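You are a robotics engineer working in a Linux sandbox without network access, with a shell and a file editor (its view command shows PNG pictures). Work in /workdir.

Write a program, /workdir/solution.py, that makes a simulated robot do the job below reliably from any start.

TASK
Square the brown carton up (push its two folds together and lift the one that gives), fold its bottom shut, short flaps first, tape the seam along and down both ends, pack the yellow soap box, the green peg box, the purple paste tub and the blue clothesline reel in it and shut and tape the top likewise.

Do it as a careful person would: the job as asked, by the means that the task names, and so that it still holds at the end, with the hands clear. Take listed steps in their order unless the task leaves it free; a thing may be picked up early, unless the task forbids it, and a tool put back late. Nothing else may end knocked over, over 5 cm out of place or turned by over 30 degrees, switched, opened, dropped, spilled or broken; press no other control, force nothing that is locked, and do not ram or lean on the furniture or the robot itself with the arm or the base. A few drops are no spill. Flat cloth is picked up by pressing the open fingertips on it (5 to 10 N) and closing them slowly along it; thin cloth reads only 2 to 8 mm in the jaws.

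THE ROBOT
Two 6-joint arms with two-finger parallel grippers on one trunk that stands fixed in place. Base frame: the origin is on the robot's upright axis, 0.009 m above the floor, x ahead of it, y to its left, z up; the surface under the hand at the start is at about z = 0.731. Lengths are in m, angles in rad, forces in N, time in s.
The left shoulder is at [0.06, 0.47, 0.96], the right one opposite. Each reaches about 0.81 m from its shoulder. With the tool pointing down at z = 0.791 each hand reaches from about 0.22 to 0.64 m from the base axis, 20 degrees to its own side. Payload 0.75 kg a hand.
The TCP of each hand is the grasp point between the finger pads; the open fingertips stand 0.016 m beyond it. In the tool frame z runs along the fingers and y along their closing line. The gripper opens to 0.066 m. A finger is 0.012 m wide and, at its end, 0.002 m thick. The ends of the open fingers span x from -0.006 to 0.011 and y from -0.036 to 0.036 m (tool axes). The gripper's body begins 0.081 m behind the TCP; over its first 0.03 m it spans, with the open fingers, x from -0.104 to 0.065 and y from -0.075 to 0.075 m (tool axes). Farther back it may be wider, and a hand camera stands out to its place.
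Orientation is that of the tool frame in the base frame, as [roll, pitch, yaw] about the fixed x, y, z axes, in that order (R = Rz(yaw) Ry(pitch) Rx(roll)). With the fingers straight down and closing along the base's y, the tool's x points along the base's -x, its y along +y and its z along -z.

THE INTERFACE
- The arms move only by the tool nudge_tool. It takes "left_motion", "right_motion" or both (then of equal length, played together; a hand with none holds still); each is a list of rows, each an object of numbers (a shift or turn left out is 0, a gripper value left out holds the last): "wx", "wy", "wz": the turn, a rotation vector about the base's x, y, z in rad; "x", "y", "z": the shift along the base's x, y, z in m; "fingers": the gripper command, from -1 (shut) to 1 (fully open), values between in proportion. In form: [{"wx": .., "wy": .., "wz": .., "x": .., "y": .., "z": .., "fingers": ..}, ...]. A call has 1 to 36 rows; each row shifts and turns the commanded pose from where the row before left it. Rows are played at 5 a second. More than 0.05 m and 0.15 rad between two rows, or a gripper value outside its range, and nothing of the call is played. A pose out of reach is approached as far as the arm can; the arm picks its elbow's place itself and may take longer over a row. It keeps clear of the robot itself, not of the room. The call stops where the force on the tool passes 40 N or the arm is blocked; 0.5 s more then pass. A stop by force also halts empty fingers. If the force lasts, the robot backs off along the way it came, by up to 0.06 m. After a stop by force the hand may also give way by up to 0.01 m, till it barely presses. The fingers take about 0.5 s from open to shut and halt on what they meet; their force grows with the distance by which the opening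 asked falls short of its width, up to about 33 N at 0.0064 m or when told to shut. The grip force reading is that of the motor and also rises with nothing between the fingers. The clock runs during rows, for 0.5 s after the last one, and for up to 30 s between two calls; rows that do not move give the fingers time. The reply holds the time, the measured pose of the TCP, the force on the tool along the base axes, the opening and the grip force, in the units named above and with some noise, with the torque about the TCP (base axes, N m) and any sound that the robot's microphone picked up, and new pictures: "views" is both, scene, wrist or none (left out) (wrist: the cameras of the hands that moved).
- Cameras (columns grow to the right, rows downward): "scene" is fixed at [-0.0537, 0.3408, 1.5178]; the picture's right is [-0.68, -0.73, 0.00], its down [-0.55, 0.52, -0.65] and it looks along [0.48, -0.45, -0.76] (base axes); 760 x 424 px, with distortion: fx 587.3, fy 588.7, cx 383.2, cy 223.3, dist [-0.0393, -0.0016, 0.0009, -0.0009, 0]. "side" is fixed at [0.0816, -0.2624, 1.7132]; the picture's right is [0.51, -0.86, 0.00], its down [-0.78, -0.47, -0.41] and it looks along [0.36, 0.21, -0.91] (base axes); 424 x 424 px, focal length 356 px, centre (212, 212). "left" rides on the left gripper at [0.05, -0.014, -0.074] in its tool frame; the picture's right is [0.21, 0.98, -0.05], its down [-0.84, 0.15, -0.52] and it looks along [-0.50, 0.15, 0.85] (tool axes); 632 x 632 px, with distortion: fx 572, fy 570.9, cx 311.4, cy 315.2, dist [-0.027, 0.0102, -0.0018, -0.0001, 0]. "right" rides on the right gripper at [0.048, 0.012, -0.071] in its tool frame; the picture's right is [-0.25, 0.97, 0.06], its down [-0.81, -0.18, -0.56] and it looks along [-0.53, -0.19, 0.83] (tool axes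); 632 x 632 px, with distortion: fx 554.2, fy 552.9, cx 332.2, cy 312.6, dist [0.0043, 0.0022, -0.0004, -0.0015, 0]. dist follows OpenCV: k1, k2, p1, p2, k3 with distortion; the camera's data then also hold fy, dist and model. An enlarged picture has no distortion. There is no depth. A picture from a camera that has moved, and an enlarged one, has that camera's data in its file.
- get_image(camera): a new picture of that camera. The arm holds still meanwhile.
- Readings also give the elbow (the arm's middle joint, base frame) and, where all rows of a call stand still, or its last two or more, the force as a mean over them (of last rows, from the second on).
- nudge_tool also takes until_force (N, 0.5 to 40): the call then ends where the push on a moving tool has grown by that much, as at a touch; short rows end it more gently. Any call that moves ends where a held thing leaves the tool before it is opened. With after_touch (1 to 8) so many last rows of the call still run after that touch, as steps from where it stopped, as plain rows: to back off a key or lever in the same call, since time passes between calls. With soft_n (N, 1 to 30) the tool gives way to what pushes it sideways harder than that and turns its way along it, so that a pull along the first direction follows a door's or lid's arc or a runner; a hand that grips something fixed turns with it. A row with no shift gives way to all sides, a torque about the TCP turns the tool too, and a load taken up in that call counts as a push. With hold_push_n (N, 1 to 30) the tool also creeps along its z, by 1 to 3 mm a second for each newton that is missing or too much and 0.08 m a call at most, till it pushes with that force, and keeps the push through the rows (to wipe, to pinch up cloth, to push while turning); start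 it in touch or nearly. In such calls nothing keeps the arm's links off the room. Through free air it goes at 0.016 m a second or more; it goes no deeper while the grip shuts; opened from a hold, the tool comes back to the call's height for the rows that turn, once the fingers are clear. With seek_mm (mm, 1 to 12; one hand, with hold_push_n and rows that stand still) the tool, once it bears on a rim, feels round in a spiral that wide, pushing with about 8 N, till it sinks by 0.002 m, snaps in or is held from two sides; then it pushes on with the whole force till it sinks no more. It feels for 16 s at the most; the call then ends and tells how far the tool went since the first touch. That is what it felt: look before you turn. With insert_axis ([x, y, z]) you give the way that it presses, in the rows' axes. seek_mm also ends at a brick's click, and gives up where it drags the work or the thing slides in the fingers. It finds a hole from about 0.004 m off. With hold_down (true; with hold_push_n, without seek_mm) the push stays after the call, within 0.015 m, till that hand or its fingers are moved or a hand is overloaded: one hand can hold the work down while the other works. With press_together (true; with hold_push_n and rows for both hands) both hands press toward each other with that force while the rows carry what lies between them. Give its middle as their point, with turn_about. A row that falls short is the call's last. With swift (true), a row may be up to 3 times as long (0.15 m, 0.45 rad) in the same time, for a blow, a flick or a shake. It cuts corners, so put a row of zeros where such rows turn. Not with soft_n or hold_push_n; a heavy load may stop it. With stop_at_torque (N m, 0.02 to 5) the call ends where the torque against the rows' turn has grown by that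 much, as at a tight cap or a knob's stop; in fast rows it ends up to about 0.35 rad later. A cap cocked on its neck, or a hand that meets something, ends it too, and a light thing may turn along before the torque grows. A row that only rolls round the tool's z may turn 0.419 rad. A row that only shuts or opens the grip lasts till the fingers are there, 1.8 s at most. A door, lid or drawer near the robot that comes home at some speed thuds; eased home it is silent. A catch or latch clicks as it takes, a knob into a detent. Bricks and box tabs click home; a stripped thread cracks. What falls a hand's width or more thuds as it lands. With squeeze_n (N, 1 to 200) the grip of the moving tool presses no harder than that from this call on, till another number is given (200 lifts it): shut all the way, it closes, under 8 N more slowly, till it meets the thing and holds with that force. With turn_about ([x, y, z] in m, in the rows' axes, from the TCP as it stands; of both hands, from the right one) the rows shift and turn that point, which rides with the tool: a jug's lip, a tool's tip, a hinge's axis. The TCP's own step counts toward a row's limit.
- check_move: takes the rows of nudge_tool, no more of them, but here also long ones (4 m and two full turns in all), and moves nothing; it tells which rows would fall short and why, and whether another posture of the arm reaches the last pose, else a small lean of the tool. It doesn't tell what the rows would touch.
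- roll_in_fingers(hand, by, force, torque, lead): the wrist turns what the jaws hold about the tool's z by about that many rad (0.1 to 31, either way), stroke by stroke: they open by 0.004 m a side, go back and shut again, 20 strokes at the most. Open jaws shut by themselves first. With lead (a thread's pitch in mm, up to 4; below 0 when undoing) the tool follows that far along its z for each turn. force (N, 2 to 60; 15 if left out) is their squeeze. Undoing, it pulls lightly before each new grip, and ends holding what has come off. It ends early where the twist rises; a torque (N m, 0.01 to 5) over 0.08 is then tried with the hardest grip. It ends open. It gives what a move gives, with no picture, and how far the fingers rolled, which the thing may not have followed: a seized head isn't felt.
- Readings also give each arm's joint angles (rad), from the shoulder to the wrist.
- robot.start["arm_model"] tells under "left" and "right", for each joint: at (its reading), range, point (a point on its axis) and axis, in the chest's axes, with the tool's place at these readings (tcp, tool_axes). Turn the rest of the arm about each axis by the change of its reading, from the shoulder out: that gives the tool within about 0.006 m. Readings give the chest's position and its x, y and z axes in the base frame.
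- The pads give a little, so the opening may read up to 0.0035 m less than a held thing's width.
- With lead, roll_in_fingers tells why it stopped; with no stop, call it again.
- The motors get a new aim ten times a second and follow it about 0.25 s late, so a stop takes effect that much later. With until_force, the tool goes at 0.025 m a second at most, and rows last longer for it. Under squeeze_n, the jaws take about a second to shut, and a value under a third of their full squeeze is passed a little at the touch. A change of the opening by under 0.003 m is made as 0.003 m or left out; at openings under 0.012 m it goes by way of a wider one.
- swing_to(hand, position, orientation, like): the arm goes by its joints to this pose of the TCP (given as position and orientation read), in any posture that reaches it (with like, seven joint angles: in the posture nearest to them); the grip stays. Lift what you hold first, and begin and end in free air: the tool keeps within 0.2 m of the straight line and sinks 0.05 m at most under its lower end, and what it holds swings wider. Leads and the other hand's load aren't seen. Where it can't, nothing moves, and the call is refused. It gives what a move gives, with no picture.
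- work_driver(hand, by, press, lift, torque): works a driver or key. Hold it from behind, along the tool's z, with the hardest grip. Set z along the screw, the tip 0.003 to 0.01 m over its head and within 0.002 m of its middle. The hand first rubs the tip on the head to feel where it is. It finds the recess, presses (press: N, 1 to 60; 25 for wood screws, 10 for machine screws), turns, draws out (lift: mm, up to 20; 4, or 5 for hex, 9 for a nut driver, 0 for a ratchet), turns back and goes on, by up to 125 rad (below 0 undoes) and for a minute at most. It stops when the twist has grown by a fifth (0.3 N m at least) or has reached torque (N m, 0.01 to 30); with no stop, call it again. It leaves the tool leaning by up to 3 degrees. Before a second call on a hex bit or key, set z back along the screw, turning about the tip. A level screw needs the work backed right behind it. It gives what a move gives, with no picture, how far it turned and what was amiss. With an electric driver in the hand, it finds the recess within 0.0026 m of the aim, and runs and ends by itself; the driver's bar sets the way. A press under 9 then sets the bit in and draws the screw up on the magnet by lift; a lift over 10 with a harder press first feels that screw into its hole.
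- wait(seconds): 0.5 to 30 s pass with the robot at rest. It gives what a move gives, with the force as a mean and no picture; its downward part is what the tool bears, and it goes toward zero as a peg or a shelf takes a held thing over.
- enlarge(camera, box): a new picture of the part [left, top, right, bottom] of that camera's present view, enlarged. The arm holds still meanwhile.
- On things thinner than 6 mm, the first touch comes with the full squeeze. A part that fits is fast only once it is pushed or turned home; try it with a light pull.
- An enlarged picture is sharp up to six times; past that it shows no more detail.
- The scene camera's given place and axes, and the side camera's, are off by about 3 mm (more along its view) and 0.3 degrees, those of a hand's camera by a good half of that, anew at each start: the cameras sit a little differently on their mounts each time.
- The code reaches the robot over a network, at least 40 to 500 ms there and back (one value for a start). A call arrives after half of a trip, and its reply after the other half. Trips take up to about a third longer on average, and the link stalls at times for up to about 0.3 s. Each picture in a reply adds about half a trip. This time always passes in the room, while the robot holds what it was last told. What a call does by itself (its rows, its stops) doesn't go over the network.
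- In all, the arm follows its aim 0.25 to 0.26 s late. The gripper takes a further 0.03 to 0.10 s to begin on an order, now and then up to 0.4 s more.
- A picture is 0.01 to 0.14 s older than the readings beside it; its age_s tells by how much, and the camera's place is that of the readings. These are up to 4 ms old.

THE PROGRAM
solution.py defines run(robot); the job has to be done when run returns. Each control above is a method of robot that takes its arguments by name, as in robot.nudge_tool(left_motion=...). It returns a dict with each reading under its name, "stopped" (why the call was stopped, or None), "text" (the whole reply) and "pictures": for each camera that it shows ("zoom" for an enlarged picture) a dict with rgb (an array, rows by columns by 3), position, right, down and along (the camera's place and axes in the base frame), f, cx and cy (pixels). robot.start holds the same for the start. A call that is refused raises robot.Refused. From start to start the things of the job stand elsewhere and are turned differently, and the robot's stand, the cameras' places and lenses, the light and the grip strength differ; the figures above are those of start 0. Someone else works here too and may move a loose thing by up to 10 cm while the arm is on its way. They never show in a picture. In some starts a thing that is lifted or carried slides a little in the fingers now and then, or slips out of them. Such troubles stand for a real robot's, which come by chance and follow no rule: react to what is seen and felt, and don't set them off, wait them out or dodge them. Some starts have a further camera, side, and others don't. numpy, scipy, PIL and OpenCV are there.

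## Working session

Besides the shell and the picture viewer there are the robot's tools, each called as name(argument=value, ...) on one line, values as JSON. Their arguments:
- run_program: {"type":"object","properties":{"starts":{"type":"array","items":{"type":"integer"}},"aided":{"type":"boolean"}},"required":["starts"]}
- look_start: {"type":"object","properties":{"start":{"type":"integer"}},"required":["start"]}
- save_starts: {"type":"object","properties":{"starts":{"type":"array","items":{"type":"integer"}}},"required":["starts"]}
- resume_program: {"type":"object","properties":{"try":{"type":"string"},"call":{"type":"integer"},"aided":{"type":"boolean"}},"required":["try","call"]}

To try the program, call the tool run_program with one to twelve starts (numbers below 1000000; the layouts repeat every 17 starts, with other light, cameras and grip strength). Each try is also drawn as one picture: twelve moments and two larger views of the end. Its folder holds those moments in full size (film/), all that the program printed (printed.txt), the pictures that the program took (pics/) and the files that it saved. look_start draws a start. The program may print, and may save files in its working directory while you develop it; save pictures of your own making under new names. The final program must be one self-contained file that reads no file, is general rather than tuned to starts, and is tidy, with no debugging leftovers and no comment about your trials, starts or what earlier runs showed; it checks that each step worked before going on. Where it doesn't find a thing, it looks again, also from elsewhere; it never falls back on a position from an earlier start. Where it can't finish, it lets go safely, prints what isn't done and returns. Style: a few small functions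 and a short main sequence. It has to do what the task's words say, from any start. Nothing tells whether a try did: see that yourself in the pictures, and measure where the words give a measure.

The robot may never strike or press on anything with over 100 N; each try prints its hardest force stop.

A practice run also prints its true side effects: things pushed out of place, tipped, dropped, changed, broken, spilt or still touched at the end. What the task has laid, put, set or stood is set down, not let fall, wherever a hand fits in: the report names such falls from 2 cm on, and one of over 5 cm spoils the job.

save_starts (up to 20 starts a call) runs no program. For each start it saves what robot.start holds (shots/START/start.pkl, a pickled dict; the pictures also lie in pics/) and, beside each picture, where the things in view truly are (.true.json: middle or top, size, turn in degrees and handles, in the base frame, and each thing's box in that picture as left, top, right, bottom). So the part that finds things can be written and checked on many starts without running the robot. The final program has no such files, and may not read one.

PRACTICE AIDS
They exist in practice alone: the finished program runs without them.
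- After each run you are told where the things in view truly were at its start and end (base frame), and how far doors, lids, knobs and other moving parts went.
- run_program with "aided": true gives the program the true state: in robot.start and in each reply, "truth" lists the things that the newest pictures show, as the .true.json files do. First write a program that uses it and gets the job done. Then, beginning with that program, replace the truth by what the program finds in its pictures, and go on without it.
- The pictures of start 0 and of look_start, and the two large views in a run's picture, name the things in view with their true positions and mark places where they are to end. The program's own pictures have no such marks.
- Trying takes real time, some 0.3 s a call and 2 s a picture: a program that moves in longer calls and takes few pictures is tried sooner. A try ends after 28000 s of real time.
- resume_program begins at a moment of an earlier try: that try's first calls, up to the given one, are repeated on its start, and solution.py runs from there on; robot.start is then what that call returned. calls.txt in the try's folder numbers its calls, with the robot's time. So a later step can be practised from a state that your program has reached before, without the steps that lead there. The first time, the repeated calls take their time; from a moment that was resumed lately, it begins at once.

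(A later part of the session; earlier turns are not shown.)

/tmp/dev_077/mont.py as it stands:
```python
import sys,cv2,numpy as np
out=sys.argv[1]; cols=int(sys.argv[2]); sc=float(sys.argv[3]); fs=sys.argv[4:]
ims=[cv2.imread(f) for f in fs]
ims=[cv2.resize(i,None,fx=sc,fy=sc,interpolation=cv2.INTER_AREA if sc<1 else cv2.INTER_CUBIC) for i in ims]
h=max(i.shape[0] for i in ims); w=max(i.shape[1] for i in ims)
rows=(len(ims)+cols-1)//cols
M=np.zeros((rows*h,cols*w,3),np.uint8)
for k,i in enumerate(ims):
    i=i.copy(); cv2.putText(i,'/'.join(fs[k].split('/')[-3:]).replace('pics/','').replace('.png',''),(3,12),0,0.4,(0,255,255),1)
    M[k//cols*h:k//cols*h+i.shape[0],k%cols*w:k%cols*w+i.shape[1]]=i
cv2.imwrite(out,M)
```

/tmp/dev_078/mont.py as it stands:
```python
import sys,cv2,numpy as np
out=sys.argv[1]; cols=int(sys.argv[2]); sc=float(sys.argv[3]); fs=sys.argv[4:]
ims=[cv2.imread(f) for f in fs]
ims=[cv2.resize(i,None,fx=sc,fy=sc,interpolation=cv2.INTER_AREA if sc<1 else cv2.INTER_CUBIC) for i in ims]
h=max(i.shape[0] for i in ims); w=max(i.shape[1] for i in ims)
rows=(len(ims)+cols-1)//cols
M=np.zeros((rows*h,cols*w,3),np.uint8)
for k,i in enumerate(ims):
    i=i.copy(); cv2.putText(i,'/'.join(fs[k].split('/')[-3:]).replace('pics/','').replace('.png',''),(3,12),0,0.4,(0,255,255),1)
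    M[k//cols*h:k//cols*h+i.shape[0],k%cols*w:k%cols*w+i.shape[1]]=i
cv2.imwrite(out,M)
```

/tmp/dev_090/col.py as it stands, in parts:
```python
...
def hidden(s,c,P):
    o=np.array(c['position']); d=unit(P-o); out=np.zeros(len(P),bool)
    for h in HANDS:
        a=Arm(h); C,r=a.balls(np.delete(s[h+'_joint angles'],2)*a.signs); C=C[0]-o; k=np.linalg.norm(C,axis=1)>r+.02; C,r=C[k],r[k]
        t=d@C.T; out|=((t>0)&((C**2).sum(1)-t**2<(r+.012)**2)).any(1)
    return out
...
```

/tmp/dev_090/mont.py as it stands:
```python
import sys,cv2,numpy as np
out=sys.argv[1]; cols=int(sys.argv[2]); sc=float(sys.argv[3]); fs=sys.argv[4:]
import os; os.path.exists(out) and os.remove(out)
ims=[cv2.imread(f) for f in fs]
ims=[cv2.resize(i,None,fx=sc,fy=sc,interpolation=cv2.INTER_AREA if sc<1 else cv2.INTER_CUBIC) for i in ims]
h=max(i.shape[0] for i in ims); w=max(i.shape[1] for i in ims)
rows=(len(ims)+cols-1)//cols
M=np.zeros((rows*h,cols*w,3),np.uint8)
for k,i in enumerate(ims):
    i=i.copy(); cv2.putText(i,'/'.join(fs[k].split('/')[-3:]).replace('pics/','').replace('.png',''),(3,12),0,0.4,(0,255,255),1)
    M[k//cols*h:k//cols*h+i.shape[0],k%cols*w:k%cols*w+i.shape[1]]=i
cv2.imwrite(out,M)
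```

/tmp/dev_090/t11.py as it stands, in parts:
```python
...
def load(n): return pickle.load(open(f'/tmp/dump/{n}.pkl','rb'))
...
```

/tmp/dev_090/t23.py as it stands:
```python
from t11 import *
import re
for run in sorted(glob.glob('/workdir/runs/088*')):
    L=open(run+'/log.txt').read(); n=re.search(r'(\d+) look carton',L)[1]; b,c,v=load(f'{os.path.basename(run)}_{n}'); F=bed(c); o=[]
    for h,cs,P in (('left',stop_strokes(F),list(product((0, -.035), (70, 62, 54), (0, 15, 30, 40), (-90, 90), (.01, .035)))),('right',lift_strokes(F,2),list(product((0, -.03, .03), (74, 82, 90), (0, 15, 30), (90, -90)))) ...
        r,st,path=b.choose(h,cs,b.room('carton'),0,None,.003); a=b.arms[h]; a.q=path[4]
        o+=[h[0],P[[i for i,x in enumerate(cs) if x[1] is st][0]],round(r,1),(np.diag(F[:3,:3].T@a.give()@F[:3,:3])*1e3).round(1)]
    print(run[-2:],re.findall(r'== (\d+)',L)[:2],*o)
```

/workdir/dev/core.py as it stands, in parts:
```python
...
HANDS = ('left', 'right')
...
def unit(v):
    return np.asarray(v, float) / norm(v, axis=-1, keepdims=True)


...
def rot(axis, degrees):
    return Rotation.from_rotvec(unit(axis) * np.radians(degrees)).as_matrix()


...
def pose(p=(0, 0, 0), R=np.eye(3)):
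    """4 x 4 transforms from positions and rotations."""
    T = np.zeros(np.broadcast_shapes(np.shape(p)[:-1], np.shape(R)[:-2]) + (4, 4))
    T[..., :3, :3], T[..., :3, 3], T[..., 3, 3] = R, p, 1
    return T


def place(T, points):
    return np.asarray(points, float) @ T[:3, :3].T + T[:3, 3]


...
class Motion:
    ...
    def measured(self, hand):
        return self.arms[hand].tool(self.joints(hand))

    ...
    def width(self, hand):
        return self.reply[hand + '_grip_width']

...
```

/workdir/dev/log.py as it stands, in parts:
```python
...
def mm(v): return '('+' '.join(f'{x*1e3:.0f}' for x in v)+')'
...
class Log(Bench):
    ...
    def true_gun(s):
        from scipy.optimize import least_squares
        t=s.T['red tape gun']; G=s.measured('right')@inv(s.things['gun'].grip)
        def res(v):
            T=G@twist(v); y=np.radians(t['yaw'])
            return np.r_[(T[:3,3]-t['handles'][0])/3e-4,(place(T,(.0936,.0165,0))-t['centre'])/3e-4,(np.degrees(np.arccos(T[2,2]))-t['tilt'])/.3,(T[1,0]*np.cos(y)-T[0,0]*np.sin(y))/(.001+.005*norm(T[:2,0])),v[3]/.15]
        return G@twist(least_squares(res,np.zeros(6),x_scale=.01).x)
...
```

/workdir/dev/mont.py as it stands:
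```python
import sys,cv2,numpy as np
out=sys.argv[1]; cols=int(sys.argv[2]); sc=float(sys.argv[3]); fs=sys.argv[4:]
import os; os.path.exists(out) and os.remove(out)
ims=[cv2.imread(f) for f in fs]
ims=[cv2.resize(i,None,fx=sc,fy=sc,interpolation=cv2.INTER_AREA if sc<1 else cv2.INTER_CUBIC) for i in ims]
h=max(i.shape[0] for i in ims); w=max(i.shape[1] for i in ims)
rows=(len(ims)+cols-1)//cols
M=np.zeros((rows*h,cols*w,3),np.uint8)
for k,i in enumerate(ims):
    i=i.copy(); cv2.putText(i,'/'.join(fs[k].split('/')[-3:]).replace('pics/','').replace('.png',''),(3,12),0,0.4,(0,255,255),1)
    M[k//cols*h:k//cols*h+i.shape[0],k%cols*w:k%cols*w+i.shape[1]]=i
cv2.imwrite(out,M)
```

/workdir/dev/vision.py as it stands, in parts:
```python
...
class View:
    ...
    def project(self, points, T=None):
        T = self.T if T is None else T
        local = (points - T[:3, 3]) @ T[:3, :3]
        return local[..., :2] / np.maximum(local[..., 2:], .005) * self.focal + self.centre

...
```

```bash
cd /workdir; cat runs/099_*/log.txt | cut -c1-170 | head -50; ls runs/098_start33/; sed -n 1,3p runs/098_start33/calls.txt | cut -c1-300
```

```text
   303 look gun q0.79 (372 -643)49 err (-4 5 2)(-5 3 2)
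   314 held(42 -2 -11)a34 w22 gun q0.71 (464 -533)49 err (-10 6 0)(-2 7 1)
   318 held(43 -2 -12)a34 w22 gun q0.72 (465 -532)49 err (-9 6 2)(-2 8 2)
   325 held(42 -0 -8)a33 w22 gun q0.56 (441 -527)-162 err (-5 4 4)(-7 7 3)
   329 look carton q0.96 (343 -246)18 err (-4 3 1) r(-0 0 -0) -2/-2 90/90 90/90 95/90 94/94
   332 roller (-5 -158 -26) true (-2 -165 -31) e114 sw2 ln-1 a34 tw-0 rl1 w21.9 F[ 6.2  0.5 -1.7]
|-138   336 roller (-3 -128 -8) true (0 -138 -13) e114 sw2 ln-1 a34 tw0 rl1 w21.9 F[ 1.9  2.7 -3. ]
|-130   340 roller (-3 -122 -9) true (2 -138 -19) e112 sw1 ln-1 a34 tw3 rl0 w22.4 F[ 1.1  2.7 -0.2]
|-122   344 roller (-4 -116 -9) true (-1 -138 -23) e109 sw3 ln-2 a34 tw5 rl2 w23.1 F[ 3.9  4.  -2.6]
|-114   348 roller (-3 -106 -8) true (-4 -138 -28) e106 sw5 ln-1 a33 tw8 rl4 w23.9 F[1.3 2.4 1. ]
|[350] rip -106   352 roller (-3 -101 -9) true (-11 -139 -31) e104 sw9 ln-1 a31 tw10 rl8 w24.3 F[ 1.2  3.9 -2.1]
[353] rip |-98   356 roller (-4 -94 -9) true (-17 -141 -33) e102 sw13 ln0 a30 tw12 rl11 w24.9 F[ 6.1  5.  -4.7]
   359 roller (-1 -133 -9) true (12 -145 -21) e112 sw2 ln-6 a38 tw2 rl4 w22.2 F[-0.3 -0.2  0.9]
   362 roller (-3 -168 33) true (10 -183 20) e112 sw2 ln-6 a38 tw2 rl4 w22.1 F[ 1.9  1.1 -3.6]
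   366 held(43 -1 -8)a36 w22 gun q0.60 (436 -532)-161 err (-0 3 7)(-12 5 6)
[367] snap    371 held(39 -1 -10)a38 w22 gun q0.65 (411 -460)-162 err (-3 5 5)(-9 7 6)
   375 look carton q0.97 (344 -246)18 err (-3 3 1) r(-0 0 -0) -2/-2 90/90 90/90 96/90 94/94
   378 roller (0 -159 -24) true (5 -165 -30) e94 sw1 ln-2 a40 tw0 rl1 w21.9 F[ 2.8  1.  -0.8]
[379] rip |-138   382 roller (-1 -128 -8) true (5 -138 -15) e94 sw2 ln-2 a40 tw2 rl1 w22.0 F[-0.2  1.5 -2.7]
|-130   386 roller (-2 -122 -7) true (2 -138 -16) e92 sw6 ln-3 a40 tw4 rl6 w22.3 F[ 0.9  2.6 -3. ]
|-122   390 roller (-1 -115 -8) true (8 -137 -17) e91 sw1 ln-3 a41 tw5 rl1 w22.8 F[ 1.   2.8 -3. ]
|-114   394 roller (-0 -109 -7) true (8 -138 -18) e88 sw2 ln-3 a41 tw7 rl2 w23.2 F[ 1.4  2.9 -4.6]
|-106   398 roller (-0 -105 -9) true (-4 -139 -19) e87 sw6 ln0 a38 tw8 rl5 w23.4 F[ 1.5  3.4 -4.1]
|-98   402 roller (-0 -98 -11) true (-11 -138 -21) e86 sw8 ln2 a36 tw10 rl8 w24.2 F[ 0.2  3.5 -2.9]
   405 roller (-0 -133 -9) true (13 -144 -18) e93 sw5 ln-6 a44 tw2 rl6 w21.9 F[-1.4  0.9  2.1]
   408 roller (-1 -169 33) true (11 -179 23) e93 sw7 ln-6 a44 tw1 rl7 w21.9 F[-0.9  0.5 -1.4]
   412 held(37 -2 -10)a42 w22 gun q0.55 (413 -461)-161 err (0 4 7)(-12 5 3)
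[413] snap    417 held(37 -3 -8)a33 w22 gun q0.15 (460 -578)-165 err (1 -1 2)(-16 14 16)
   421 look carton q0.92 (344 -246)18 err (-3 3 1) r(-0 0 -0) -2/-2 90/90 90/90 95/90 94/94
   424 roller (-5 -158 -29) true (7 -174 -48) e123 sw-1 ln-3 a36 tw-1 rl-0 w21.9 F[ 2.9  0.5 -0.5]
|-138   428 roller (-4 -124 -8) true (6 -140 -28) e125 sw0 ln-3 a36 tw-0 rl1 w21.9 F[ 0.8  0.3 -0.1]
|-130   432 roller (-2 -118 -8) true (8 -137 -30) e123 sw-0 ln-3 a36 tw1 rl0 w21.9 F[-1.3  0.4  0.9]
|-122   436 roller (-4 -111 -10) true (3 -138 -39) e120 sw1 ln-3 a35 tw3 rl2 w22.2 F[-0.3  1.6  0.1]
|-114   440 roller (-5 -105 -9) true (-2 -138 -44) e118 sw5 ln-4 a35 tw6 rl5 w22.6 F[ 2.5  2.5 -1.7]
|-106   444 roller (-3 -101 -11) true (-7 -138 -48) e116 sw6 ln-3 a33 tw7 rl6 w23.0 F[1.  3.  0.3]
|-98   448 roller (-3 -94 -11) true (-14 -138 -51) e114 sw9 ln-2 a31 tw9 rl7 w23.8 F[ 0.5  4.2 -0.8]
   451 roller (-1 -134 -9) true (-13 -168 -44) e117 sw9 ln-3 a31 tw6 rl8 w22.2 F[ 1.5  1.1 -2.3]
   454 roller (-2 -168 32) true (-12 -201 -1) e118 sw7 ln-2 a31 tw5 rl6 w22.2 F[ 1.3  0.2 -0.6]
   458 held(35 -1 -11)a30 w22 gun q0.68 (452 -568)-156 err (-3 2 4)(-9 4 4)
   465 held(34 -5 -11)a38 w22 gun q0.47 (461 -536)50 err (-21 1 4)(7 17 4)
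== 470 done: exp
calls.txt
film
film.png
log.txt
look106.jpg
look138.jpg
look145.jpg
look155.jpg
look160.jpg
look165.jpg
look170.jpg
look175.jpg
look182.jpg
look186.jpg
look215.jpg
look241.jpg
look262.jpg
look289.jpg
look307.jpg
look313.jpg
look324.jpg
look331.jpg
look334.jpg
look338.jpg
look348.jpg
look359.jpg
look370.jpg
look397.jpg
look409.jpg
look421.jpg
look55.jpg
look67.jpg
look71.jpg
look82.jpg
look86.jpg
look98.jpg
pics
printed.txt
solution.py
st
1 4.4 s nudge_tool
2 5.4 s swing_to
3 5.7 s get_image
```

```bash
cd /workdir && cat dev/l; dev/l 098_start33 305 380 | cut -c1-220; sed -n 330,342p runs/098_start33/calls.txt | cut -c1-260
```

```text
#!/bin/bash
# l RUNGLOB [from] [to] : compact log
cat /workdir/runs/$1*/log.txt | sed 's/\[[0-9]*\] rip/r/g; s/^ *//; s/ look / /; s/-0\b/0/g; s/+0.0/./g' | awk -v a=${2:-0} -v b=${3:-9999} '{if($1~/^[0-9]+$/)n=$1+0; if(n>=a&&n<=b)print}' | cut -c1-170
307 carton q0.94 (338 -226)16 err (2 -2 0) r(0 0 0) -2/-2 89/90 90/90 90/90 95/94
== 307 done: folding the bottom shut
place gun [ 325. -678.] 1 2.1 [0.  0.5 0.8]
313 gun q0.85 (326 -527)1 err (7 1 0)(8 3 0)
324 held(42 -3 -7)a37 w22 gun q0.59 (357 -548)-17 err (3 1 -1)(-3 10 4)
331 held(42 -2 -3)a31 w22 gun q0.49 (401 -481)-164 err (11 2 5)(-1 2 -2)
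334 carton q0.97 (338 -226)16 err (2 -2 0) r(0 0 0) -2/-2 89/90 90/90 89/90 95/94
338 held(41 -2 -3)a31 w22 gun q0.50 (401 -481)-165 err (11 2 5)(-1 1 -2)
[339] thud / stopped in row 9 (right hand): the held thing left the tool
!! 339 a thing has slipped out of the fingers ['tape_bottom:399', 'tape:301', 'run_tape:244', 'move:335', 'play:54', 'play:312']
place gun [ 467. -605.] -165 1.3 [0.  0.5 0.2]
348 carton q0.85 (340 -223)16 err (5 -2 1) r(0 0 0) -2/-2 92/53 90/89 86/53 95/94
359 carton q0.73 (338 -223)16 err (4 -2 0) r(0 0 -1) -2/-2 93/70 90/89 82/70 95/94
370 gun q0.00 (417 -505)-165 err (-113 304 8)(-137 59 -7)
!! 389 the gun is not to be seen ['tape_bottom:399', 'tape:300', 'take_gun:179', 'approach:442', 'find:504']
place gun [ 428. -575.] 150 4.7 [0.  3.1 0.3]
330 741.9 s get_image
331 742.4 s get_image
332 745.3 s enlarge
333 745.7 s enlarge
334 746.1 s get_image
335 746.9 s enlarge
336 747.3 s enlarge
337 747.7 s get_image
338 748.1 s get_image
339 754.4 s nudge_tool
340 755.8 s nudge_tool
341 757.1 s nudge_tool
342 758.5 s nudge_tool
```

```bash
cd /workdir && python3 dev/mont.py /tmp/a.png 1 1 runs/098_start33/look324.jpg runs/098_start33/look338.jpg runs/098_start33/look348.jpg; cat dev/pic.py; cat dev/t11.py; cat dev/fake.py | head -60
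```

```text
"""pic.py out cols scale RUN:call ... : montage of the pictures taken at calls"""
import sys,glob,subprocess
def path(run,n):
    d=glob.glob(f'/workdir/runs/{run}')[0]; c=[int(l.split()[0]) for l in open(d+'/calls.txt') if 'get_image' in l or 'enlarge' in l]
    f=sorted([p for p in glob.glob(d+'/pics/*.png') if not p.split('/')[-1].startswith('000_')],key=lambda p:int(p.split('/')[-1].split('_')[0]))
    return f[c.index(int(n))]
if __name__=='__main__':
    subprocess.run(['python3','/workdir/dev/mont.py',*sys.argv[1:4],*[path(a.split(':')[0],n) for a in sys.argv[4:] for n in a.split(':')[1].split(',')]])
from log import *
from job3 import *
def info(b,h,c,w,but=('carton',),e=.003):
    r,st,path=b.choose(h,c,b.room(*but),w,None,e); a=b.arms[h]
    return f"{r:5.1f}"+(f"#{[i for i,x in enumerate(c) if x[1] is st][0]:<2} r{norm(a.links(path)[2]-a.shoulder,axis=1).max():.3f} q5 {np.abs(path[:,4]).min():.2f}-{np.abs(path[:,4]).max():.2f}" if st else ' '*24)
def load(n): return pickle.load(open(f'/tmp/dump/{n}.pkl','rb'))
if __name__=='__main__':
  b,g,v=load('082_start20_822'); K=b.things['carton'].T
  print(info(b,'right',left_end_strokes(K,g.grip),.022), deg(rotvec(g.grip[:3,:3]@gun_grip(41)[:3,:3].T)))
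  for x,y,a in((.39,-.21,15),(.39,-.21,20),(.39,-.21,25),(.36,-.21,20),(.36,-.24,15),(.36,-.24,20),(.33,-.21,25),(.39,-.24,20)):
    K=pose((x,y,K[2,3]),rot(Z,a)); print(x,y,a,*[info(b,'right',left_end_strokes(K,gun_grip(al)),.022) for al in(25,35,52)])
"""kinematic stand-in for the robot, and a Bench that knows the truth"""
from log import *
class Fake:
    class Refused(Exception): pass
    def __init__(s,n):
        s.n=n; s.start=pickle.load(open(f'/workdir/shots/{n}/start.pkl','rb')); s.a={h:Arm(h) for h in HANDS}
        for h,a in s.a.items(): q=np.delete(s.start[h+'_joint angles'],2)*a.signs; a.q=q-a.droop(q); a.sent=a.tool()
        s.r=dict(s.start,text='',stopped=None)
GUNS={1:(302,101,55),2:(347,110,-28),3:(318,108,42),6:(327,143,-30),8:(315,132,0),9:(350,165,-55),10:(350,170,0),14:(320,88,20),15:(333,128,45),16:(325,132,-3)}
class Dry(Log):
    def __init__(s,robot):
        Log.__init__(s,robot); n=robot.n%17; T=pickle.load(open('/workdir/dev/layouts.pkl','rb'))[n]; c=T['brown carton']; s.table=zt=c['foot_top_z'][0]
        F=pose((*c['centre'][:2],zt),rot(Z,c['yaw']+90)); at=lambda t,z,turn=0: pose((*t['centre'][:2],z),rot(Z,t['yaw']+turn))
        add=lambda *a: s.things.update({a[0]:Thing(*a)})
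        add('carton',carton_shape,F@pose((-.0505,-.085,.007),rot(Y,-90)),(-88,0,0,0,0,0))
        t=T.get('goods board',dict(centre=(.53,.18),yaw=85,size=(.19,.28))); add('board',board_shape,at(t,zt,90),t['size'][1::-1])
        t=T.get('carton leaflet'); add('leaflet',leaflet_shape,at(t,zt,(t['yaw']+180)%180-90-t['yaw'])@pose(-.0965*X) if t else F@pose((.21,-.08,0)))
        t=T.get('red tape gun')
        if t: add('gun',gun_shape,pose(t['handles'][0],rot(Z,t['yaw'])))
        else: u,v,a=GUNS[n]; add('gun',gun_shape,pose((.05+(263-v)/333,(155-u)/333,zt+.029),rot(Z,a))@pose((-.125,-.025,0)))
        for k,(shape,size) in GOODS.items():
            t=T.get(NAMES[k]) or dict(centre=place(s.things['board'].T,(-.1,.05,0)),yaw=0,size=size); add(k,shape,at(t,zt+.012),t['size'][-len(size):])
        s.walls=[block(F,(-1,-1.2,-1),(1,min(-.74,place(inv(F),s.things['gun'].corners())[:,1].min()-.15),2))]
        s.edge=cv2.convexHull(np.float32(np.vstack([t.corners() for t in s.things.values()]+[place(F,[(0,-.8,0),(.5,-.8,0),(.5,.3,0),(-.13,.3,0)])])[:,:2]))
    def joints(s,h): return Log.joints(s,h) if s.arms[h].q is None else s.arms[h].q
    def width(s,h): return s.arms[h].opening or (.022 if s.tool(h)[1,3]<-.35 else .052)
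    def call(s,name,**k): s.heard='rip'; return s.robot.r
    def views(s,t,*a):
        for h in s.things.values():
            if h.hand: h.T=s.measured(h.hand)@inv(h.grip)
        return []
    def look(s,*a,**k): return 0
    def find(s,*a,**k): pass
    def note(s,*a): pass
    def inside(s,*a): pass
    def roller(s,*a): pass
    def show(s,*a): pass
Thing.fit=lambda *a,**k: 1
import job2; job2.check_tape=lambda b: b.watch('right',b.things['carton'])
Thing.search=lambda *a,**k: 1
Thing.fit=lambda t,*a,**k: (len(a)>3 and a[3](np.zeros(6))) or 1-(abs(t.form[0])/999 if len(t.form) else 0)
def saved(run,stage):
    for f in glob.glob(f'/workdir/runs/{run}/st/*.pkl'):
        k,b=pickle.load(open(f,'rb'))
        if k==stage: b.__class__=Dry; b.robot=Fake(int(run.split('start')[1])%17); return b
```

View /tmp/a.png

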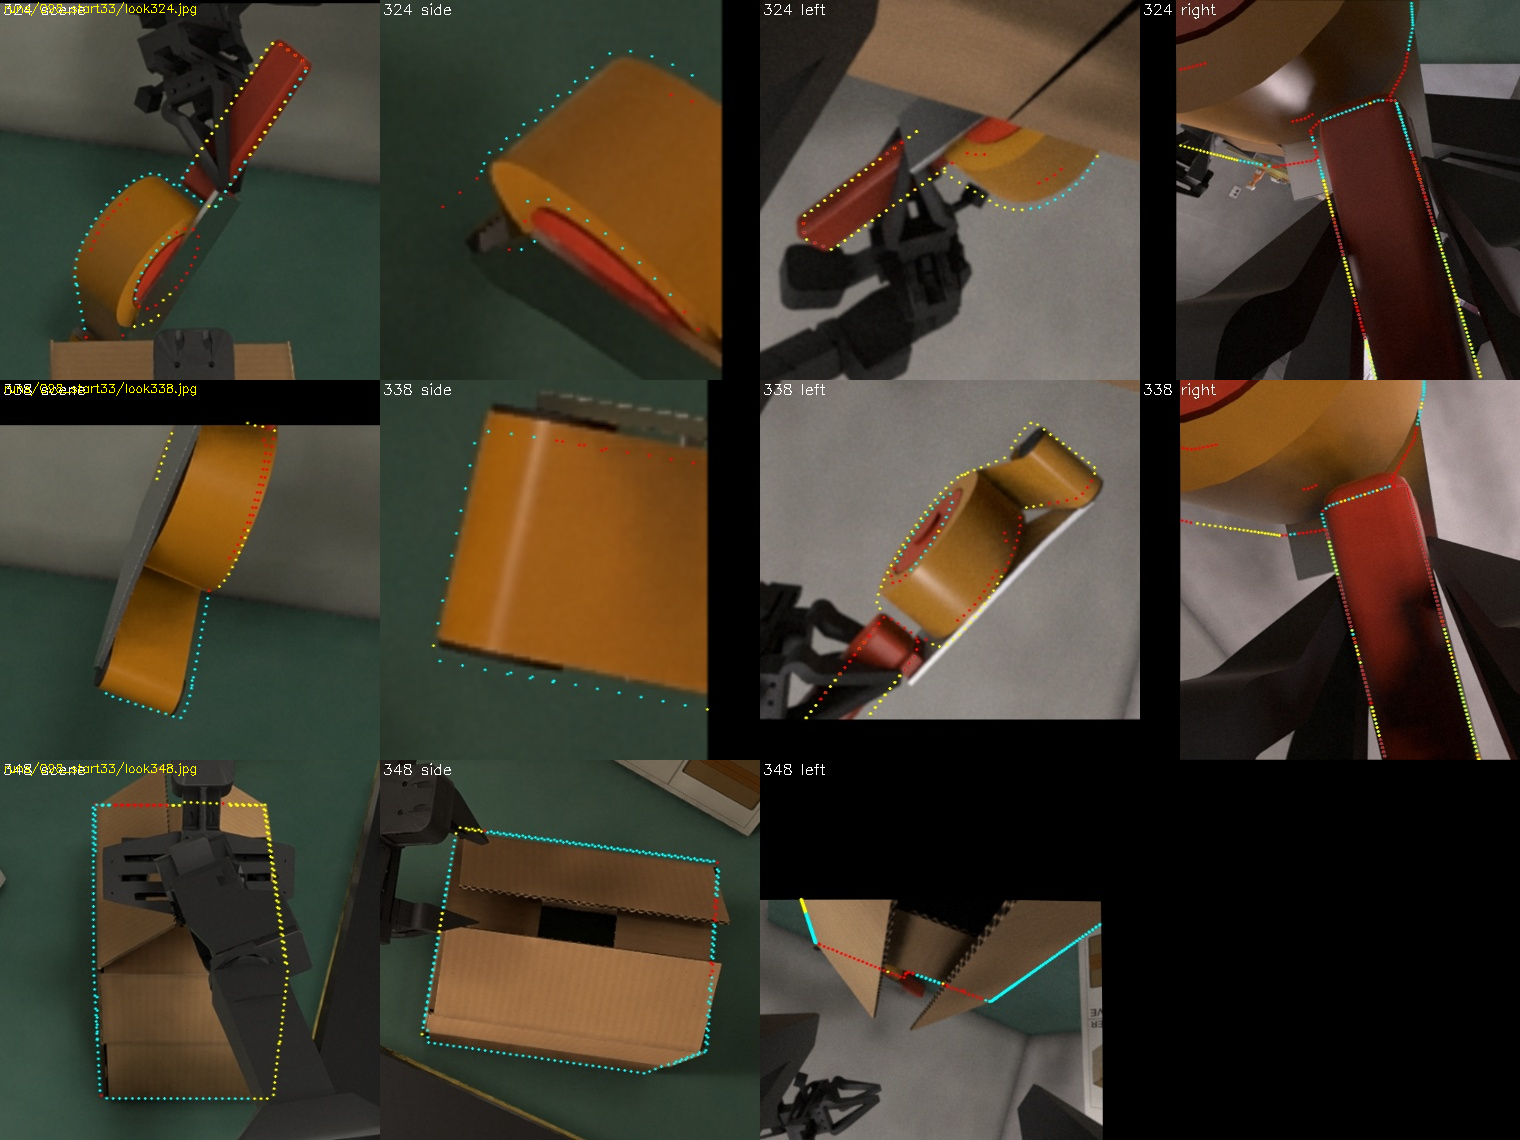

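```bash
cd /workdir && dev/l 098_start28 255 400 | cut -c1-200 | head -40; for s in 26 27 29 30 31 32; do echo -n "$s: "; grep -h "held.* gun" runs/098_start$s/log.txt | sed -E 's/.*held\(([^)]*)\)(a[0-9-]+) w[0-9]+ gun q0(...).*/\1 \2\3/; s/-0/0/' | tr '\n' '|' | cut -c1-420; echo; done
```

```text
256 carton q0.77 (327 -261)14 err (-1 -1 -2) r(1 1 0) -3/-2 86/90 90/90 89/90 95/95
== 256 done: folding the bottom shut
place gun [ 256. -732.] -34 2.8 [0.  0.6 1.5]
263 gun q0.73 (357 -629)-35 err (1 -2 -1)(2 -3 -1)
274 held(45 0 -6)a29 w22 gun q0.40 (381 -627)-16 err (-12 -4 1)(6 11 -2)
280 held(43 1 -4)a33 w22 gun q0.39 (374 -512)-166 err (1 5 5)(-3 -19 3)
283 carton q0.90 (327 -260)14 err (-1 -1 -2) r(1 1 0) -2/-2 88/90 90/90 88/90 95/95
287 held(40 3 -5)a33 w22 gun q0.40 (374 -510)-165 err (1 7 2)(-2 -15 0)
r 4N-4 r 4N-2 4N-1 6N0 6N15    294 roller (-2 -111 12) true (2 -103 20)
6N5 8N10 10N13 [301] snap, rip 11N13 10N9 r 10N9 r 10N10    305 roller (-1 -20 4) true (3 -3 14)
7N9 r 8N10 r 8N9 r 8N7 r 7N6    313 roller (1 72 9) true (1 91 14)
316 carton q0.91 (319 -246)11 err (1 -2 -3) r(2 2 -1) -2/-2 88/90 90/90 88/90 95/95
320 held(45 1 -6)a35 w22 gun q0.41 (312 -202)-167 err (-2 -1 3)(1 2 2)
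r 4N4 r 4N3    326 roller (1 127 13) true (-2 126 11)
4N3 6N10 8N22 7N26 6N24 6N19 8N19    336 roller (1 108 -21) true (-6 96 -6)
[338] snap    344 held(43 -2 -5)a32 w22 gun q0.21 (290 -80)-171 err (4 -8 4)(-4 24 -8)
[345] thud / stopped in row 33 (right hand): the held thing left the tool
!! 345 a thing has slipped out of the fingers ['tape_bottom:399', 'tape:302', 'put_gun:202', 'go:50', 'go:418', 'travel:455', 'cover:450', 'play:54', 'play:312']
place gun [ 451. -753.] 19 1.8 [0.  1.  0.6]
355 carton q0.97 (397 -262)44 err (-1 -2 0) r(0 0 -1) -2/-2 89/90 90/90 88/90 95/95
366 carton q0.89 (397 -261)44 err (-1 -1 -1) r(0 0 0) -2/-2 91/90 90/90 91/90 94/95
375 gun q0.41 (401 -753)19 err (-58 141 -4)(-79 203 -46)
!! 388 the gun is not to be seen ['tape_bottom:399', 'tape:300', 'take_gun:179', 'approach:442', 'find:504']
place gun [ 414. -897.] -26 40.3 [ 7.1 30.   3. ]
395 carton q0.95 (397 -261)45 err (-1 -1 -1) r(0 0 0) -2/-2 91/90 90/90 91/90 94/95
26: 47 -3 -11 a41.47|40 -2 -5 a30.54|41 -1 -7 a30.52|42 0 -10 a32.67|41 -1 -10 a26.61|39 -3 -4 a23.32|42 -4 -4 a22.35|42 -2 -9 a30.54|41 -2 -9 a29.59|40 -4 -1 a24.52|43 2 -5 a29.58|45 -3 -7 a17.33|

27: 42 -3 -8 a35.59|44 -3 -6 a32.44|44 -4 -5 a32.42|43 -2 -7 a31.53|47 0 -2 a36.50|39 -5 -6 a22.60|42 -3 -4 a33.57|43 -1 -7 a32.44|43 -1 -8 a32.43|41 -2 -9 a31.52|38 -2 -8 a36.63|37 -3 -7 a37.55|

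29: 46 -3 -6 a35.62|47 -2 -6 a35.42|48 -1 -4 a37.42|43 -3 -5 a34.56|42 -4 -2 a36.64|43 -2 -5 a35.60|

30: 41 5 0 a44.54|38 5 3 a28.46|38 4 2 a29.44|39 0 8 a25.48|31 1 9 a22.37|48 1 -1 a31.45|48 -2 -7 a47.51|44 0 -7 a31.58|46 0 -4 a29.44|42 0 -11 a29.43|43 -1 -11 a32.51|36 0 -3 a20.46|39 -2 -3 a19.47|41 -1 -1 a28.59|44 0 -9 a31.61|39 0 -9 a30.58|39 -2 -10 a31.54|37 -1 -3 a30.43|

31: 35 -5 -14 a29.35|38 1 -15 a31.45|38 0 -16 a31.46|36 -2 -16 a30.38|33 1 -12 a15.36|47 -1 -11 a47.65|37 -3 -10 a37.54|40 -1 -12 a39.60|38 -1 -12 a38.62|40 1 -11 a28.46|38 2 -7 a28.37|37 0 -7 a33.44|42 -3 -8 a33.49|44 -1 -10 a35.65|44 -2 -10 a35.65|42 0 -11 a35.57|38 0 -4 a29.51|37 -4 -10 a43.48|

32: 41 -3 -13 a36.69|43 1 -11 a38.44|43 1 -11 a38.43|41 -1 -10 a36.62|38 -1 -11 a32.70|40 -2 -13 a42.52|40 -3 -11 a33.64|43 -2 -9 a34.50|43 -2 -8 a34.50|40 -3 -10 a32.63|37 -2 -11 a31.53|40 -4 -7 a36.46|40 -2 -11 a36.59|40 -1 -8 a37.48|38 -2 -6 a37.45|42 -1 -10 a30.71|39 -1 -10 a24.40|39 -4 -10 a38.54|
```

```bash
cd /workdir/dev && cat > t30.py <<'E'
from t11 import *
for s in sys.argv[1:]:
    for f in sorted(glob.glob(f'/tmp/dump/{s}_*'),key=lambda f:int(f[:-4].split('_')[-1])):
        b,t,v=pickle.load(open(f,'rb'))
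        if t.name=='gun' and t.hand and b.T['red tape gun']['n']>=b.moved:
            H=inv(b.true_gun())@b.measured('right'); G=t.grip; d=np.degrees
            fm=lambda H:mm(place(H,.01*Z))+f"a{d(np.arctan2(H[0,2],-H[2,2])):.0f} tw{d(H[0,1]*np.sign(H[1,1])):.0f} rl{d(H[2,1]*np.sign(H[1,1])):.0f}"
            print(s[-2:],b.n,'true',fm(H),'fit',fm(G),'used',fm(b.H),f"F{b.reply['right_finger_force']:.0f} w{b.width('right')*1e3:.1f} q{t.q:.2f}")
    print({k:v for k,v in b.T['red tape gun'].items() if k in('centre','tilt','yaw','handles')})
E
python3 t30.py 098_start28 098_start33 098_start27
```

```text
28 274 true (51 -3 -22)a32 tw1 rl-0 fit (50 -0 -13)a28 tw5 rl-2 used (50 -1 -14)a29 tw5 rl-2 F33 w21.7 q0.40
28 280 true (46 1 -15)a35 tw1 rl5 fit (50 0 -13)a33 tw7 rl2 used (49 1 -13)a33 tw7 rl2 F33 w21.7 q0.39
28 287 true (46 1 -15)a35 tw1 rl8 fit (48 0 -14)a33 tw7 rl3 used (45 2 -13)a33 tw6 rl3 F33 w21.7 q0.40
28 320 true (48 2 -14)a33 tw-0 rl4 fit (52 0 -14)a35 tw-1 rl2 used (51 2 -15)a35 tw-1 rl2 F32 w21.9 q0.41
28 344 true (46 0 -15)a33 tw-3 rl-2 fit (48 0 -13)a31 tw-11 rl0 used (48 -1 -14)a32 tw-11 rl0 F33 w22.1 q0.21
{'centre': [0.55, -0.872, 0.786], 'yaw': 14.0, 'tilt': 90, 'handles': [[0.459, -0.894, 0.769]]}
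33 324 true (50 0 -15)a34 tw1 rl2 fit (49 -1 -14)a37 tw3 rl-1 used (48 -3 -15)a37 tw3 rl-1 F28 w21.8 q0.59
33 331 true (47 -1 -22)a34 tw1 rl3 fit (47 -2 -12)a31 tw0 rl-0 used (47 -2 -12)a31 tw0 rl-0 F29 w21.8 q0.49
33 338 true (47 -1 -22)a34 tw1 rl3 fit (46 -2 -12)a31 tw0 rl-0 used (46 -2 -12)a31 tw0 rl-0 F29 w21.8 q0.50
{'centre': [0.454, -0.752, 0.768], 'yaw': 154.0, 'tilt': 176, 'handles': [[0.53, -0.809, 0.762]]}
27 264 true (51 1 -13)a35 tw0 rl-1 fit (49 -2 -15)a35 tw-2 rl-0 used (48 -3 -16)a35 tw-2 rl-0 F33 w21.8 q0.59
27 270 true (50 -2 -23)a33 tw1 rl10 fit (49 -2 -14)a33 tw0 rl1 used (49 -3 -15)a32 tw0 rl1 F33 w21.8 q0.44
27 277 true (51 -4 -22)a34 tw1 rl4 fit (49 -2 -15)a32 tw-0 rl1 used (49 -4 -14)a32 tw0 rl1 F33 w21.8 q0.42
27 308 true (49 -5 -17)a32 tw-0 rl-3 fit (47 -1 -12)a31 tw-1 rl2 used (48 -2 -16)a31 tw-1 rl1 F33 w22.0 q0.53
27 331 true (48 -4 -16)a33 tw-0 rl-0 fit (53 -1 -11)a36 tw-3 rl1 used (53 1 -10)a36 tw-3 rl1 F33 w22.0 q0.50
27 337 true (50 -2 -11)a34 tw1 rl-1 fit (45 -2 -15)a22 tw-3 rl-1 used (43 -5 -15)a22 tw-3 rl-0 F33 w21.8 q0.60
27 751 true (50 1 -12)a34 tw0 rl1 fit (48 -3 -14)a33 tw-2 rl-1 used (47 -3 -13)a33 tw-2 rl-1 F32 w21.8 q0.57
27 758 true (50 -0 -24)a33 tw1 rl9 fit (49 -0 -15)a32 tw1 rl2 used (48 -1 -16)a32 tw1 rl2 F33 w21.8 q0.44
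27 765 true (50 -0 -24)a33 tw1 rl9 fit (50 -1 -15)a32 tw1 rl2 used (48 -1 -16)a32 tw1 rl2 F33 w21.8 q0.43
27 797 true (46 -4 -20)a31 tw-0 rl-0 fit (46 -1 -16)a32 tw-0 rl-0 used (47 -2 -18)a31 tw-0 rl-0 F32 w21.8 q0.52
27 820 true (45 -4 -20)a36 tw-2 rl-2 fit (44 -1 -13)a36 tw-3 rl1 used (44 -2 -16)a36 tw-3 rl1 F33 w22.0 q0.63
27 824 true (46 2 -16)a40 tw-0 rl2 fit (43 -3 -14)a37 tw-2 rl1 used (43 -2 -15)a37 tw-2 rl1 F32 w21.8 q0.55
{'centre': [0.446, -0.599, 0.772], 'yaw': 23.0, 'tilt': 0, 'handles': [[0.367, -0.652, 0.772]]}
```

```bash
cd /workdir && python3 dev/mont.py /tmp/a.png 1 .85 runs/098_start28/look287.jpg runs/098_start28/look344.jpg; dev/l 098_start29 930 1100 | cut -c1-170 | head -24; cat dev/t23.py
```

```text
937 soap b q0.62 (270 -200)106 err (-3 2 6) -1 (2 2 6)
soap(-46 65 -79)t0
== 937 done: packing the soap box
946 peg bo q0.48 (382 16)163 err (4 3 5) 1 (2 3 6)
!! 964 the peg box is not to be seen ['pack:167', 'put_in:150', 'pick:71', 'approach:442', 'find:504']
971 found 0.36 peg bo q0.30 (385 18)163 err (7 5 5) 1 (2 3 6)
978 found 0.40 peg bo q0.37 (385 17)163 err (7 4 5) 1 (2 3 6)
983 found 0.47 peg bo q0.47 (379 18)168 err (1 5 12) 6 (2 3 6)
988 found 0.42 peg bo q0.42 (374 19)168 err (-4 6 12) 6 (2 3 6)
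!! 988 the peg box is not to be seen ['pack:163', 'find_good:66']
995 found 0.38 peg bo q0.38 (381 6)163 err (3 -7 12) 1 (2 3 6)
1000 found 0.41 peg bo q0.41 (383 4)164 err (5 -9 12) 2 (2 3 6)
1005 found 0.46 peg bo q0.46 (380 16)169 err (2 3 12) 7 (2 3 6)
1010 found 0.41 peg bo q0.41 (385 12)163 err (7 -1 5) 1 (2 3 6)
!! 1010 the peg box is not to be seen ['pack:163', 'find_good:66']
FAILED 1012 packing the peg box
from t11 import *
import vision
log_fit=Thing.fit
def run(f,hand=True,back=True):
    b,g,V=pickle.load(open(f,'rb'))
    if g.name!='gun' or not g.hand: return
    V=[v for v in V if hand or v.camera!='right']; b.views=lambda *a: V
    g.backdrop=[b.things[k] for k in('carton','board','leaflet')] if back else None
    g.grip=gun_grip(32); H=Bench.check_grip(b,g,ROLLER,[gun_grip(a) for a in(15,49)])
    return f"a{np.degrees(np.arctan2(H[0,2],-H[2,2])):.0f} "+b.err('gun')
if __name__=='__main__':
  for f in sorted(glob.glob('/tmp/dump/'+sys.argv[1])):
    r=run(f)
    if r:
        o=[r,run(f,False),run(f,False,False)]; vision.IN_HAND=(.005,.002,.005,.1,.15,.12); o+=[run(f)]; vision.IN_HAND=(.003,.002,.003,.06,.15,.08)
        print(f[-7:-4],' | '.join(f'{x:27}' for x in o))
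```

View /tmp/a.png

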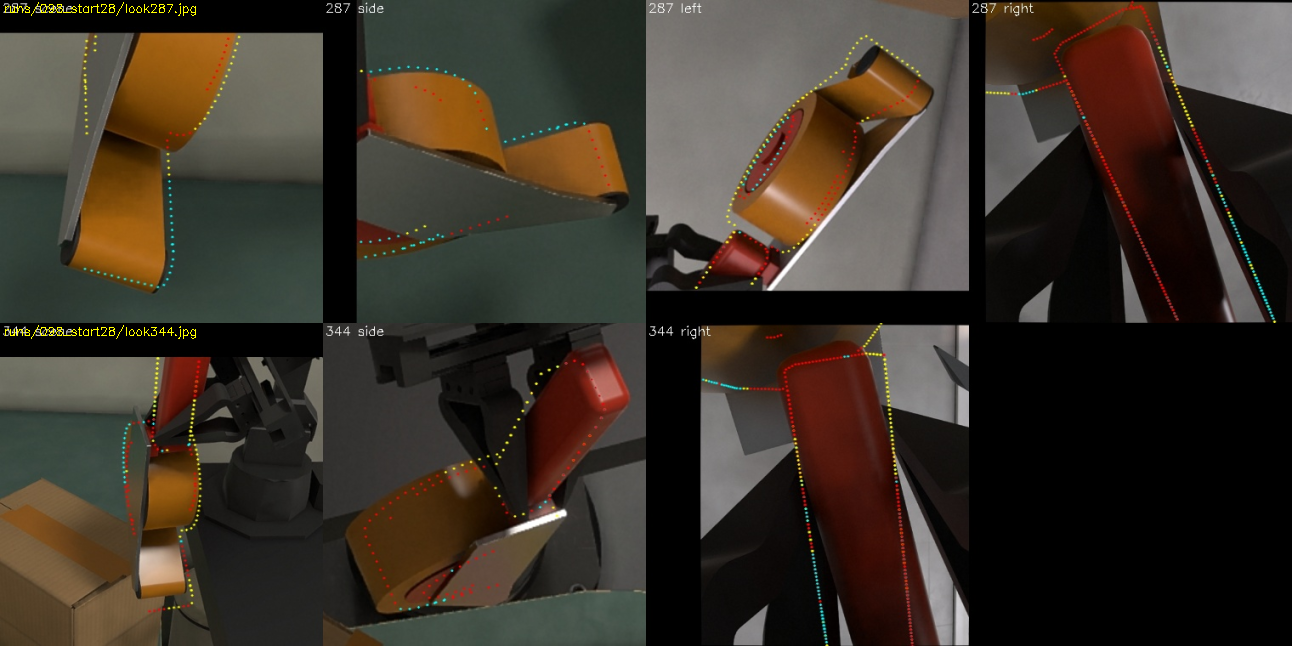

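```bash
cd /workdir/dev && cat vis.py | head -30; cat > t31.py <<'E'
from t11 import *
def rect(v,G,z,tag):
    g=np.dstack(np.meshgrid(np.arange(-.07,.265,.0005),np.arange(.09,-.06,-.0005))); P=place(G,np.insert(g,2,z,2)); uv=v.project(P).astype(np.float32)
    im=cv2.remap(v.rgb,uv[...,0],uv[...,1],cv2.INTER_LINEAR); im=np.uint8(255*(im/255)**.6)
    for x in range(-6,27,2):
        for y in range(-4,9,2): cv2.circle(im,(int((x+7)*20),int((9-y)*20)),1+(x%10==0 and y==0),(0,255,255),-1)
    cv2.putText(im,tag,(3,12),0,.45,(255,255,0)); return im
opts=[]
for f in glob.glob('/tmp/dump/098_start2[67]_*')+glob.glob('/tmp/dump/098_start3[23]_*'):
    b,t,V=pickle.load(open(f,'rb'))
    if t.name!='gun' or b.T['red tape gun']['n']<b.moved: continue
    T=b.T['red tape gun']
    G=b.true_gun() if t.hand else pose(T['handles'][0],rot(Z,T['yaw'])@rot(X,T['tilt']))
    for v in V:
        e=place(inv(G),v.T[:3,3])-(.15,0,0); uv=v.project(place(G,[(.06,0,0),(.25,-.04,0),(.125,.08,0)]))
        if (uv>0).all() and (uv<v.hidden.shape[::-1]).all() and abs(unit(e)[2])>.8:
            opts.append((unit(e)[2]*(1+.3*(v.camera in HANDS)),f[-11:-4]+v.camera+mm(e),rect(v,G,.024*np.sign(e[2]),f[-11:-4]+v.camera+mm(e)),rect(v,G,-.027,'z-27')))
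opts.sort(key=lambda o:o[0]); print([(round(o[0],2),o[1]) for o in opts[:3]+opts[-3:]])
cv2.imwrite('/tmp/a.png',np.vstack([np.hstack([opts[-1][2],opts[-1][3]]),np.hstack([opts[-3][2],opts[-3][3]]),np.hstack([opts[0][3],opts[2][3]])])[...,::-1])
E
python3 t31.py
```

```text
from vision import *
def overlay(view,things,crop=True,size=420,tag=''):
    im=view.rgb.copy(); pts=[]
    for t in things:
        for (v,colours,ev) in t.clues([view]):
            l=t.outline(view,t.layers()[colours]); l.match(ev,.003)
            pts+=[(u,(0,255,255) if f else (255,0,0) if w else (255,255,0)) for u,f,w in zip(l.uv,l.found,l.wrong)]
    H,W=im.shape[:2]; c,w=vec(W,H)/2,max(W,H)
    if crop and len(pts)>3: U=np.array([p[0] for p in pts]); c=(U.min(0)+U.max(0))/2; w=min(w,np.ptp(U,axis=0).max()*1.25+10)
    s=size/w; im=cv2.warpAffine(im,np.float32([[s,0,size/2-s*c[0]],[0,s,size/2-s*c[1]]]),(size,size))
    for u,col in pts: cv2.circle(im,tuple(np.int32(((u-c)*s+size/2)*8)),6,col,-1,cv2.LINE_AA,3)
    cv2.putText(im,tag,(2,14),0,.5,(255,255,255)); return im
def sheet(tiles,cols,f='/workdir/pics/a.png'):
    tiles=tiles+[0*tiles[0]]*(-len(tiles)%cols); cv2.imwrite(f,np.vstack([np.hstack(tiles[i:i+cols]) for i in range(0,len(tiles),cols)])[:,:,::-1])
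[(np.float64(-0.82), 't26_940scene(-415 -130 -634)'), (np.float64(0.97), 't27_337scene(-298 -25 1157)'), (np.float64(-0.82), 't26_940scene(-415 -130 -634)'), (np.float64(0.97), 't27_337scene(-298 -25 1157)')]Traceback (most recent call last):
  File "/workdir/dev/t31.py", line 19, in <module>
    cv2.imwrite('/tmp/a.png',np.vstack([np.hstack([opts[-1][2],opts[-1][3]]),np.hstack([opts[-3][2],opts[-3][3]]),np.hstack([opts[0][3],opts[2][3]])])[...,::-1])
                                                                                        ~~~~^^^^
IndexError: list index out of range
```

View /tmp/a.png

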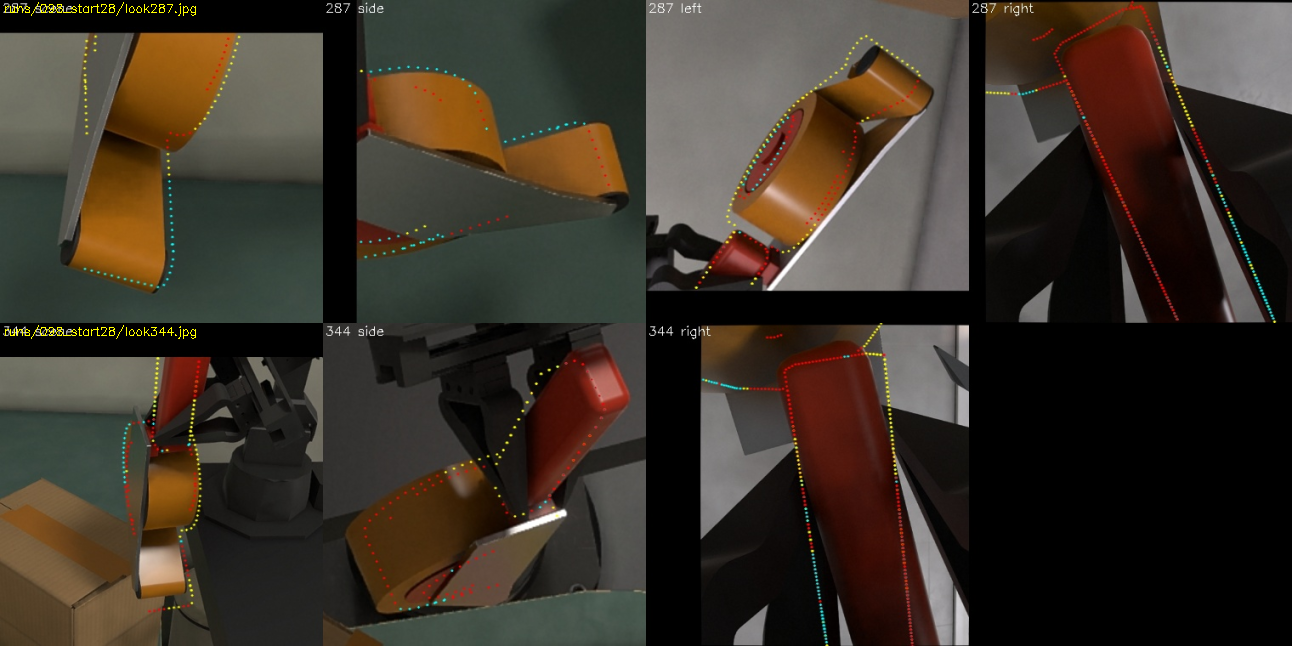

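```bash
cd /workdir/dev && python3 - <<'E'
import re
s=open('t31.py').read()
s=s.replace("glob.glob('/tmp/dump/098_start2[67]_*')+glob.glob('/tmp/dump/098_start3[23]_*')","glob.glob('/tmp/dump/098_*')")
s=s.replace("if t.name!='gun' or b.T['red tape gun']['n']<b.moved: continue","t=b.things['gun']\n    if b.T['red tape gun']['n']<b.moved: continue").replace(">.8:",">.6:")
s=s.replace("print([(round(o[0],2),o[1]) for o in opts[:3]+opts[-3:]])","pickle.dump(opts[:8]+opts[-12:],open('/tmp/opts.pkl','wb')); print(len(opts),[f'{o[0]:.2f} {o[1]}' for o in opts[:4]+opts[-4:]])")
open('t31.py','w').write(s)
E
python3 t31.py
```

```text
54 ['-1.22 t28_355left(98 344 -965)', '-1.10 t30_511left(-220 221 -495)', '-1.02 t30_365left(-304 188 -458)', '-1.01 t26_339left(-206 296 -447)', '0.78 t31_253side(238 704 929)', '0.78 t31_467side(300 673 929)', '0.87 t29_738side(-343 413 955)', '0.97 t27_337scene(-298 -25 1157)']
```

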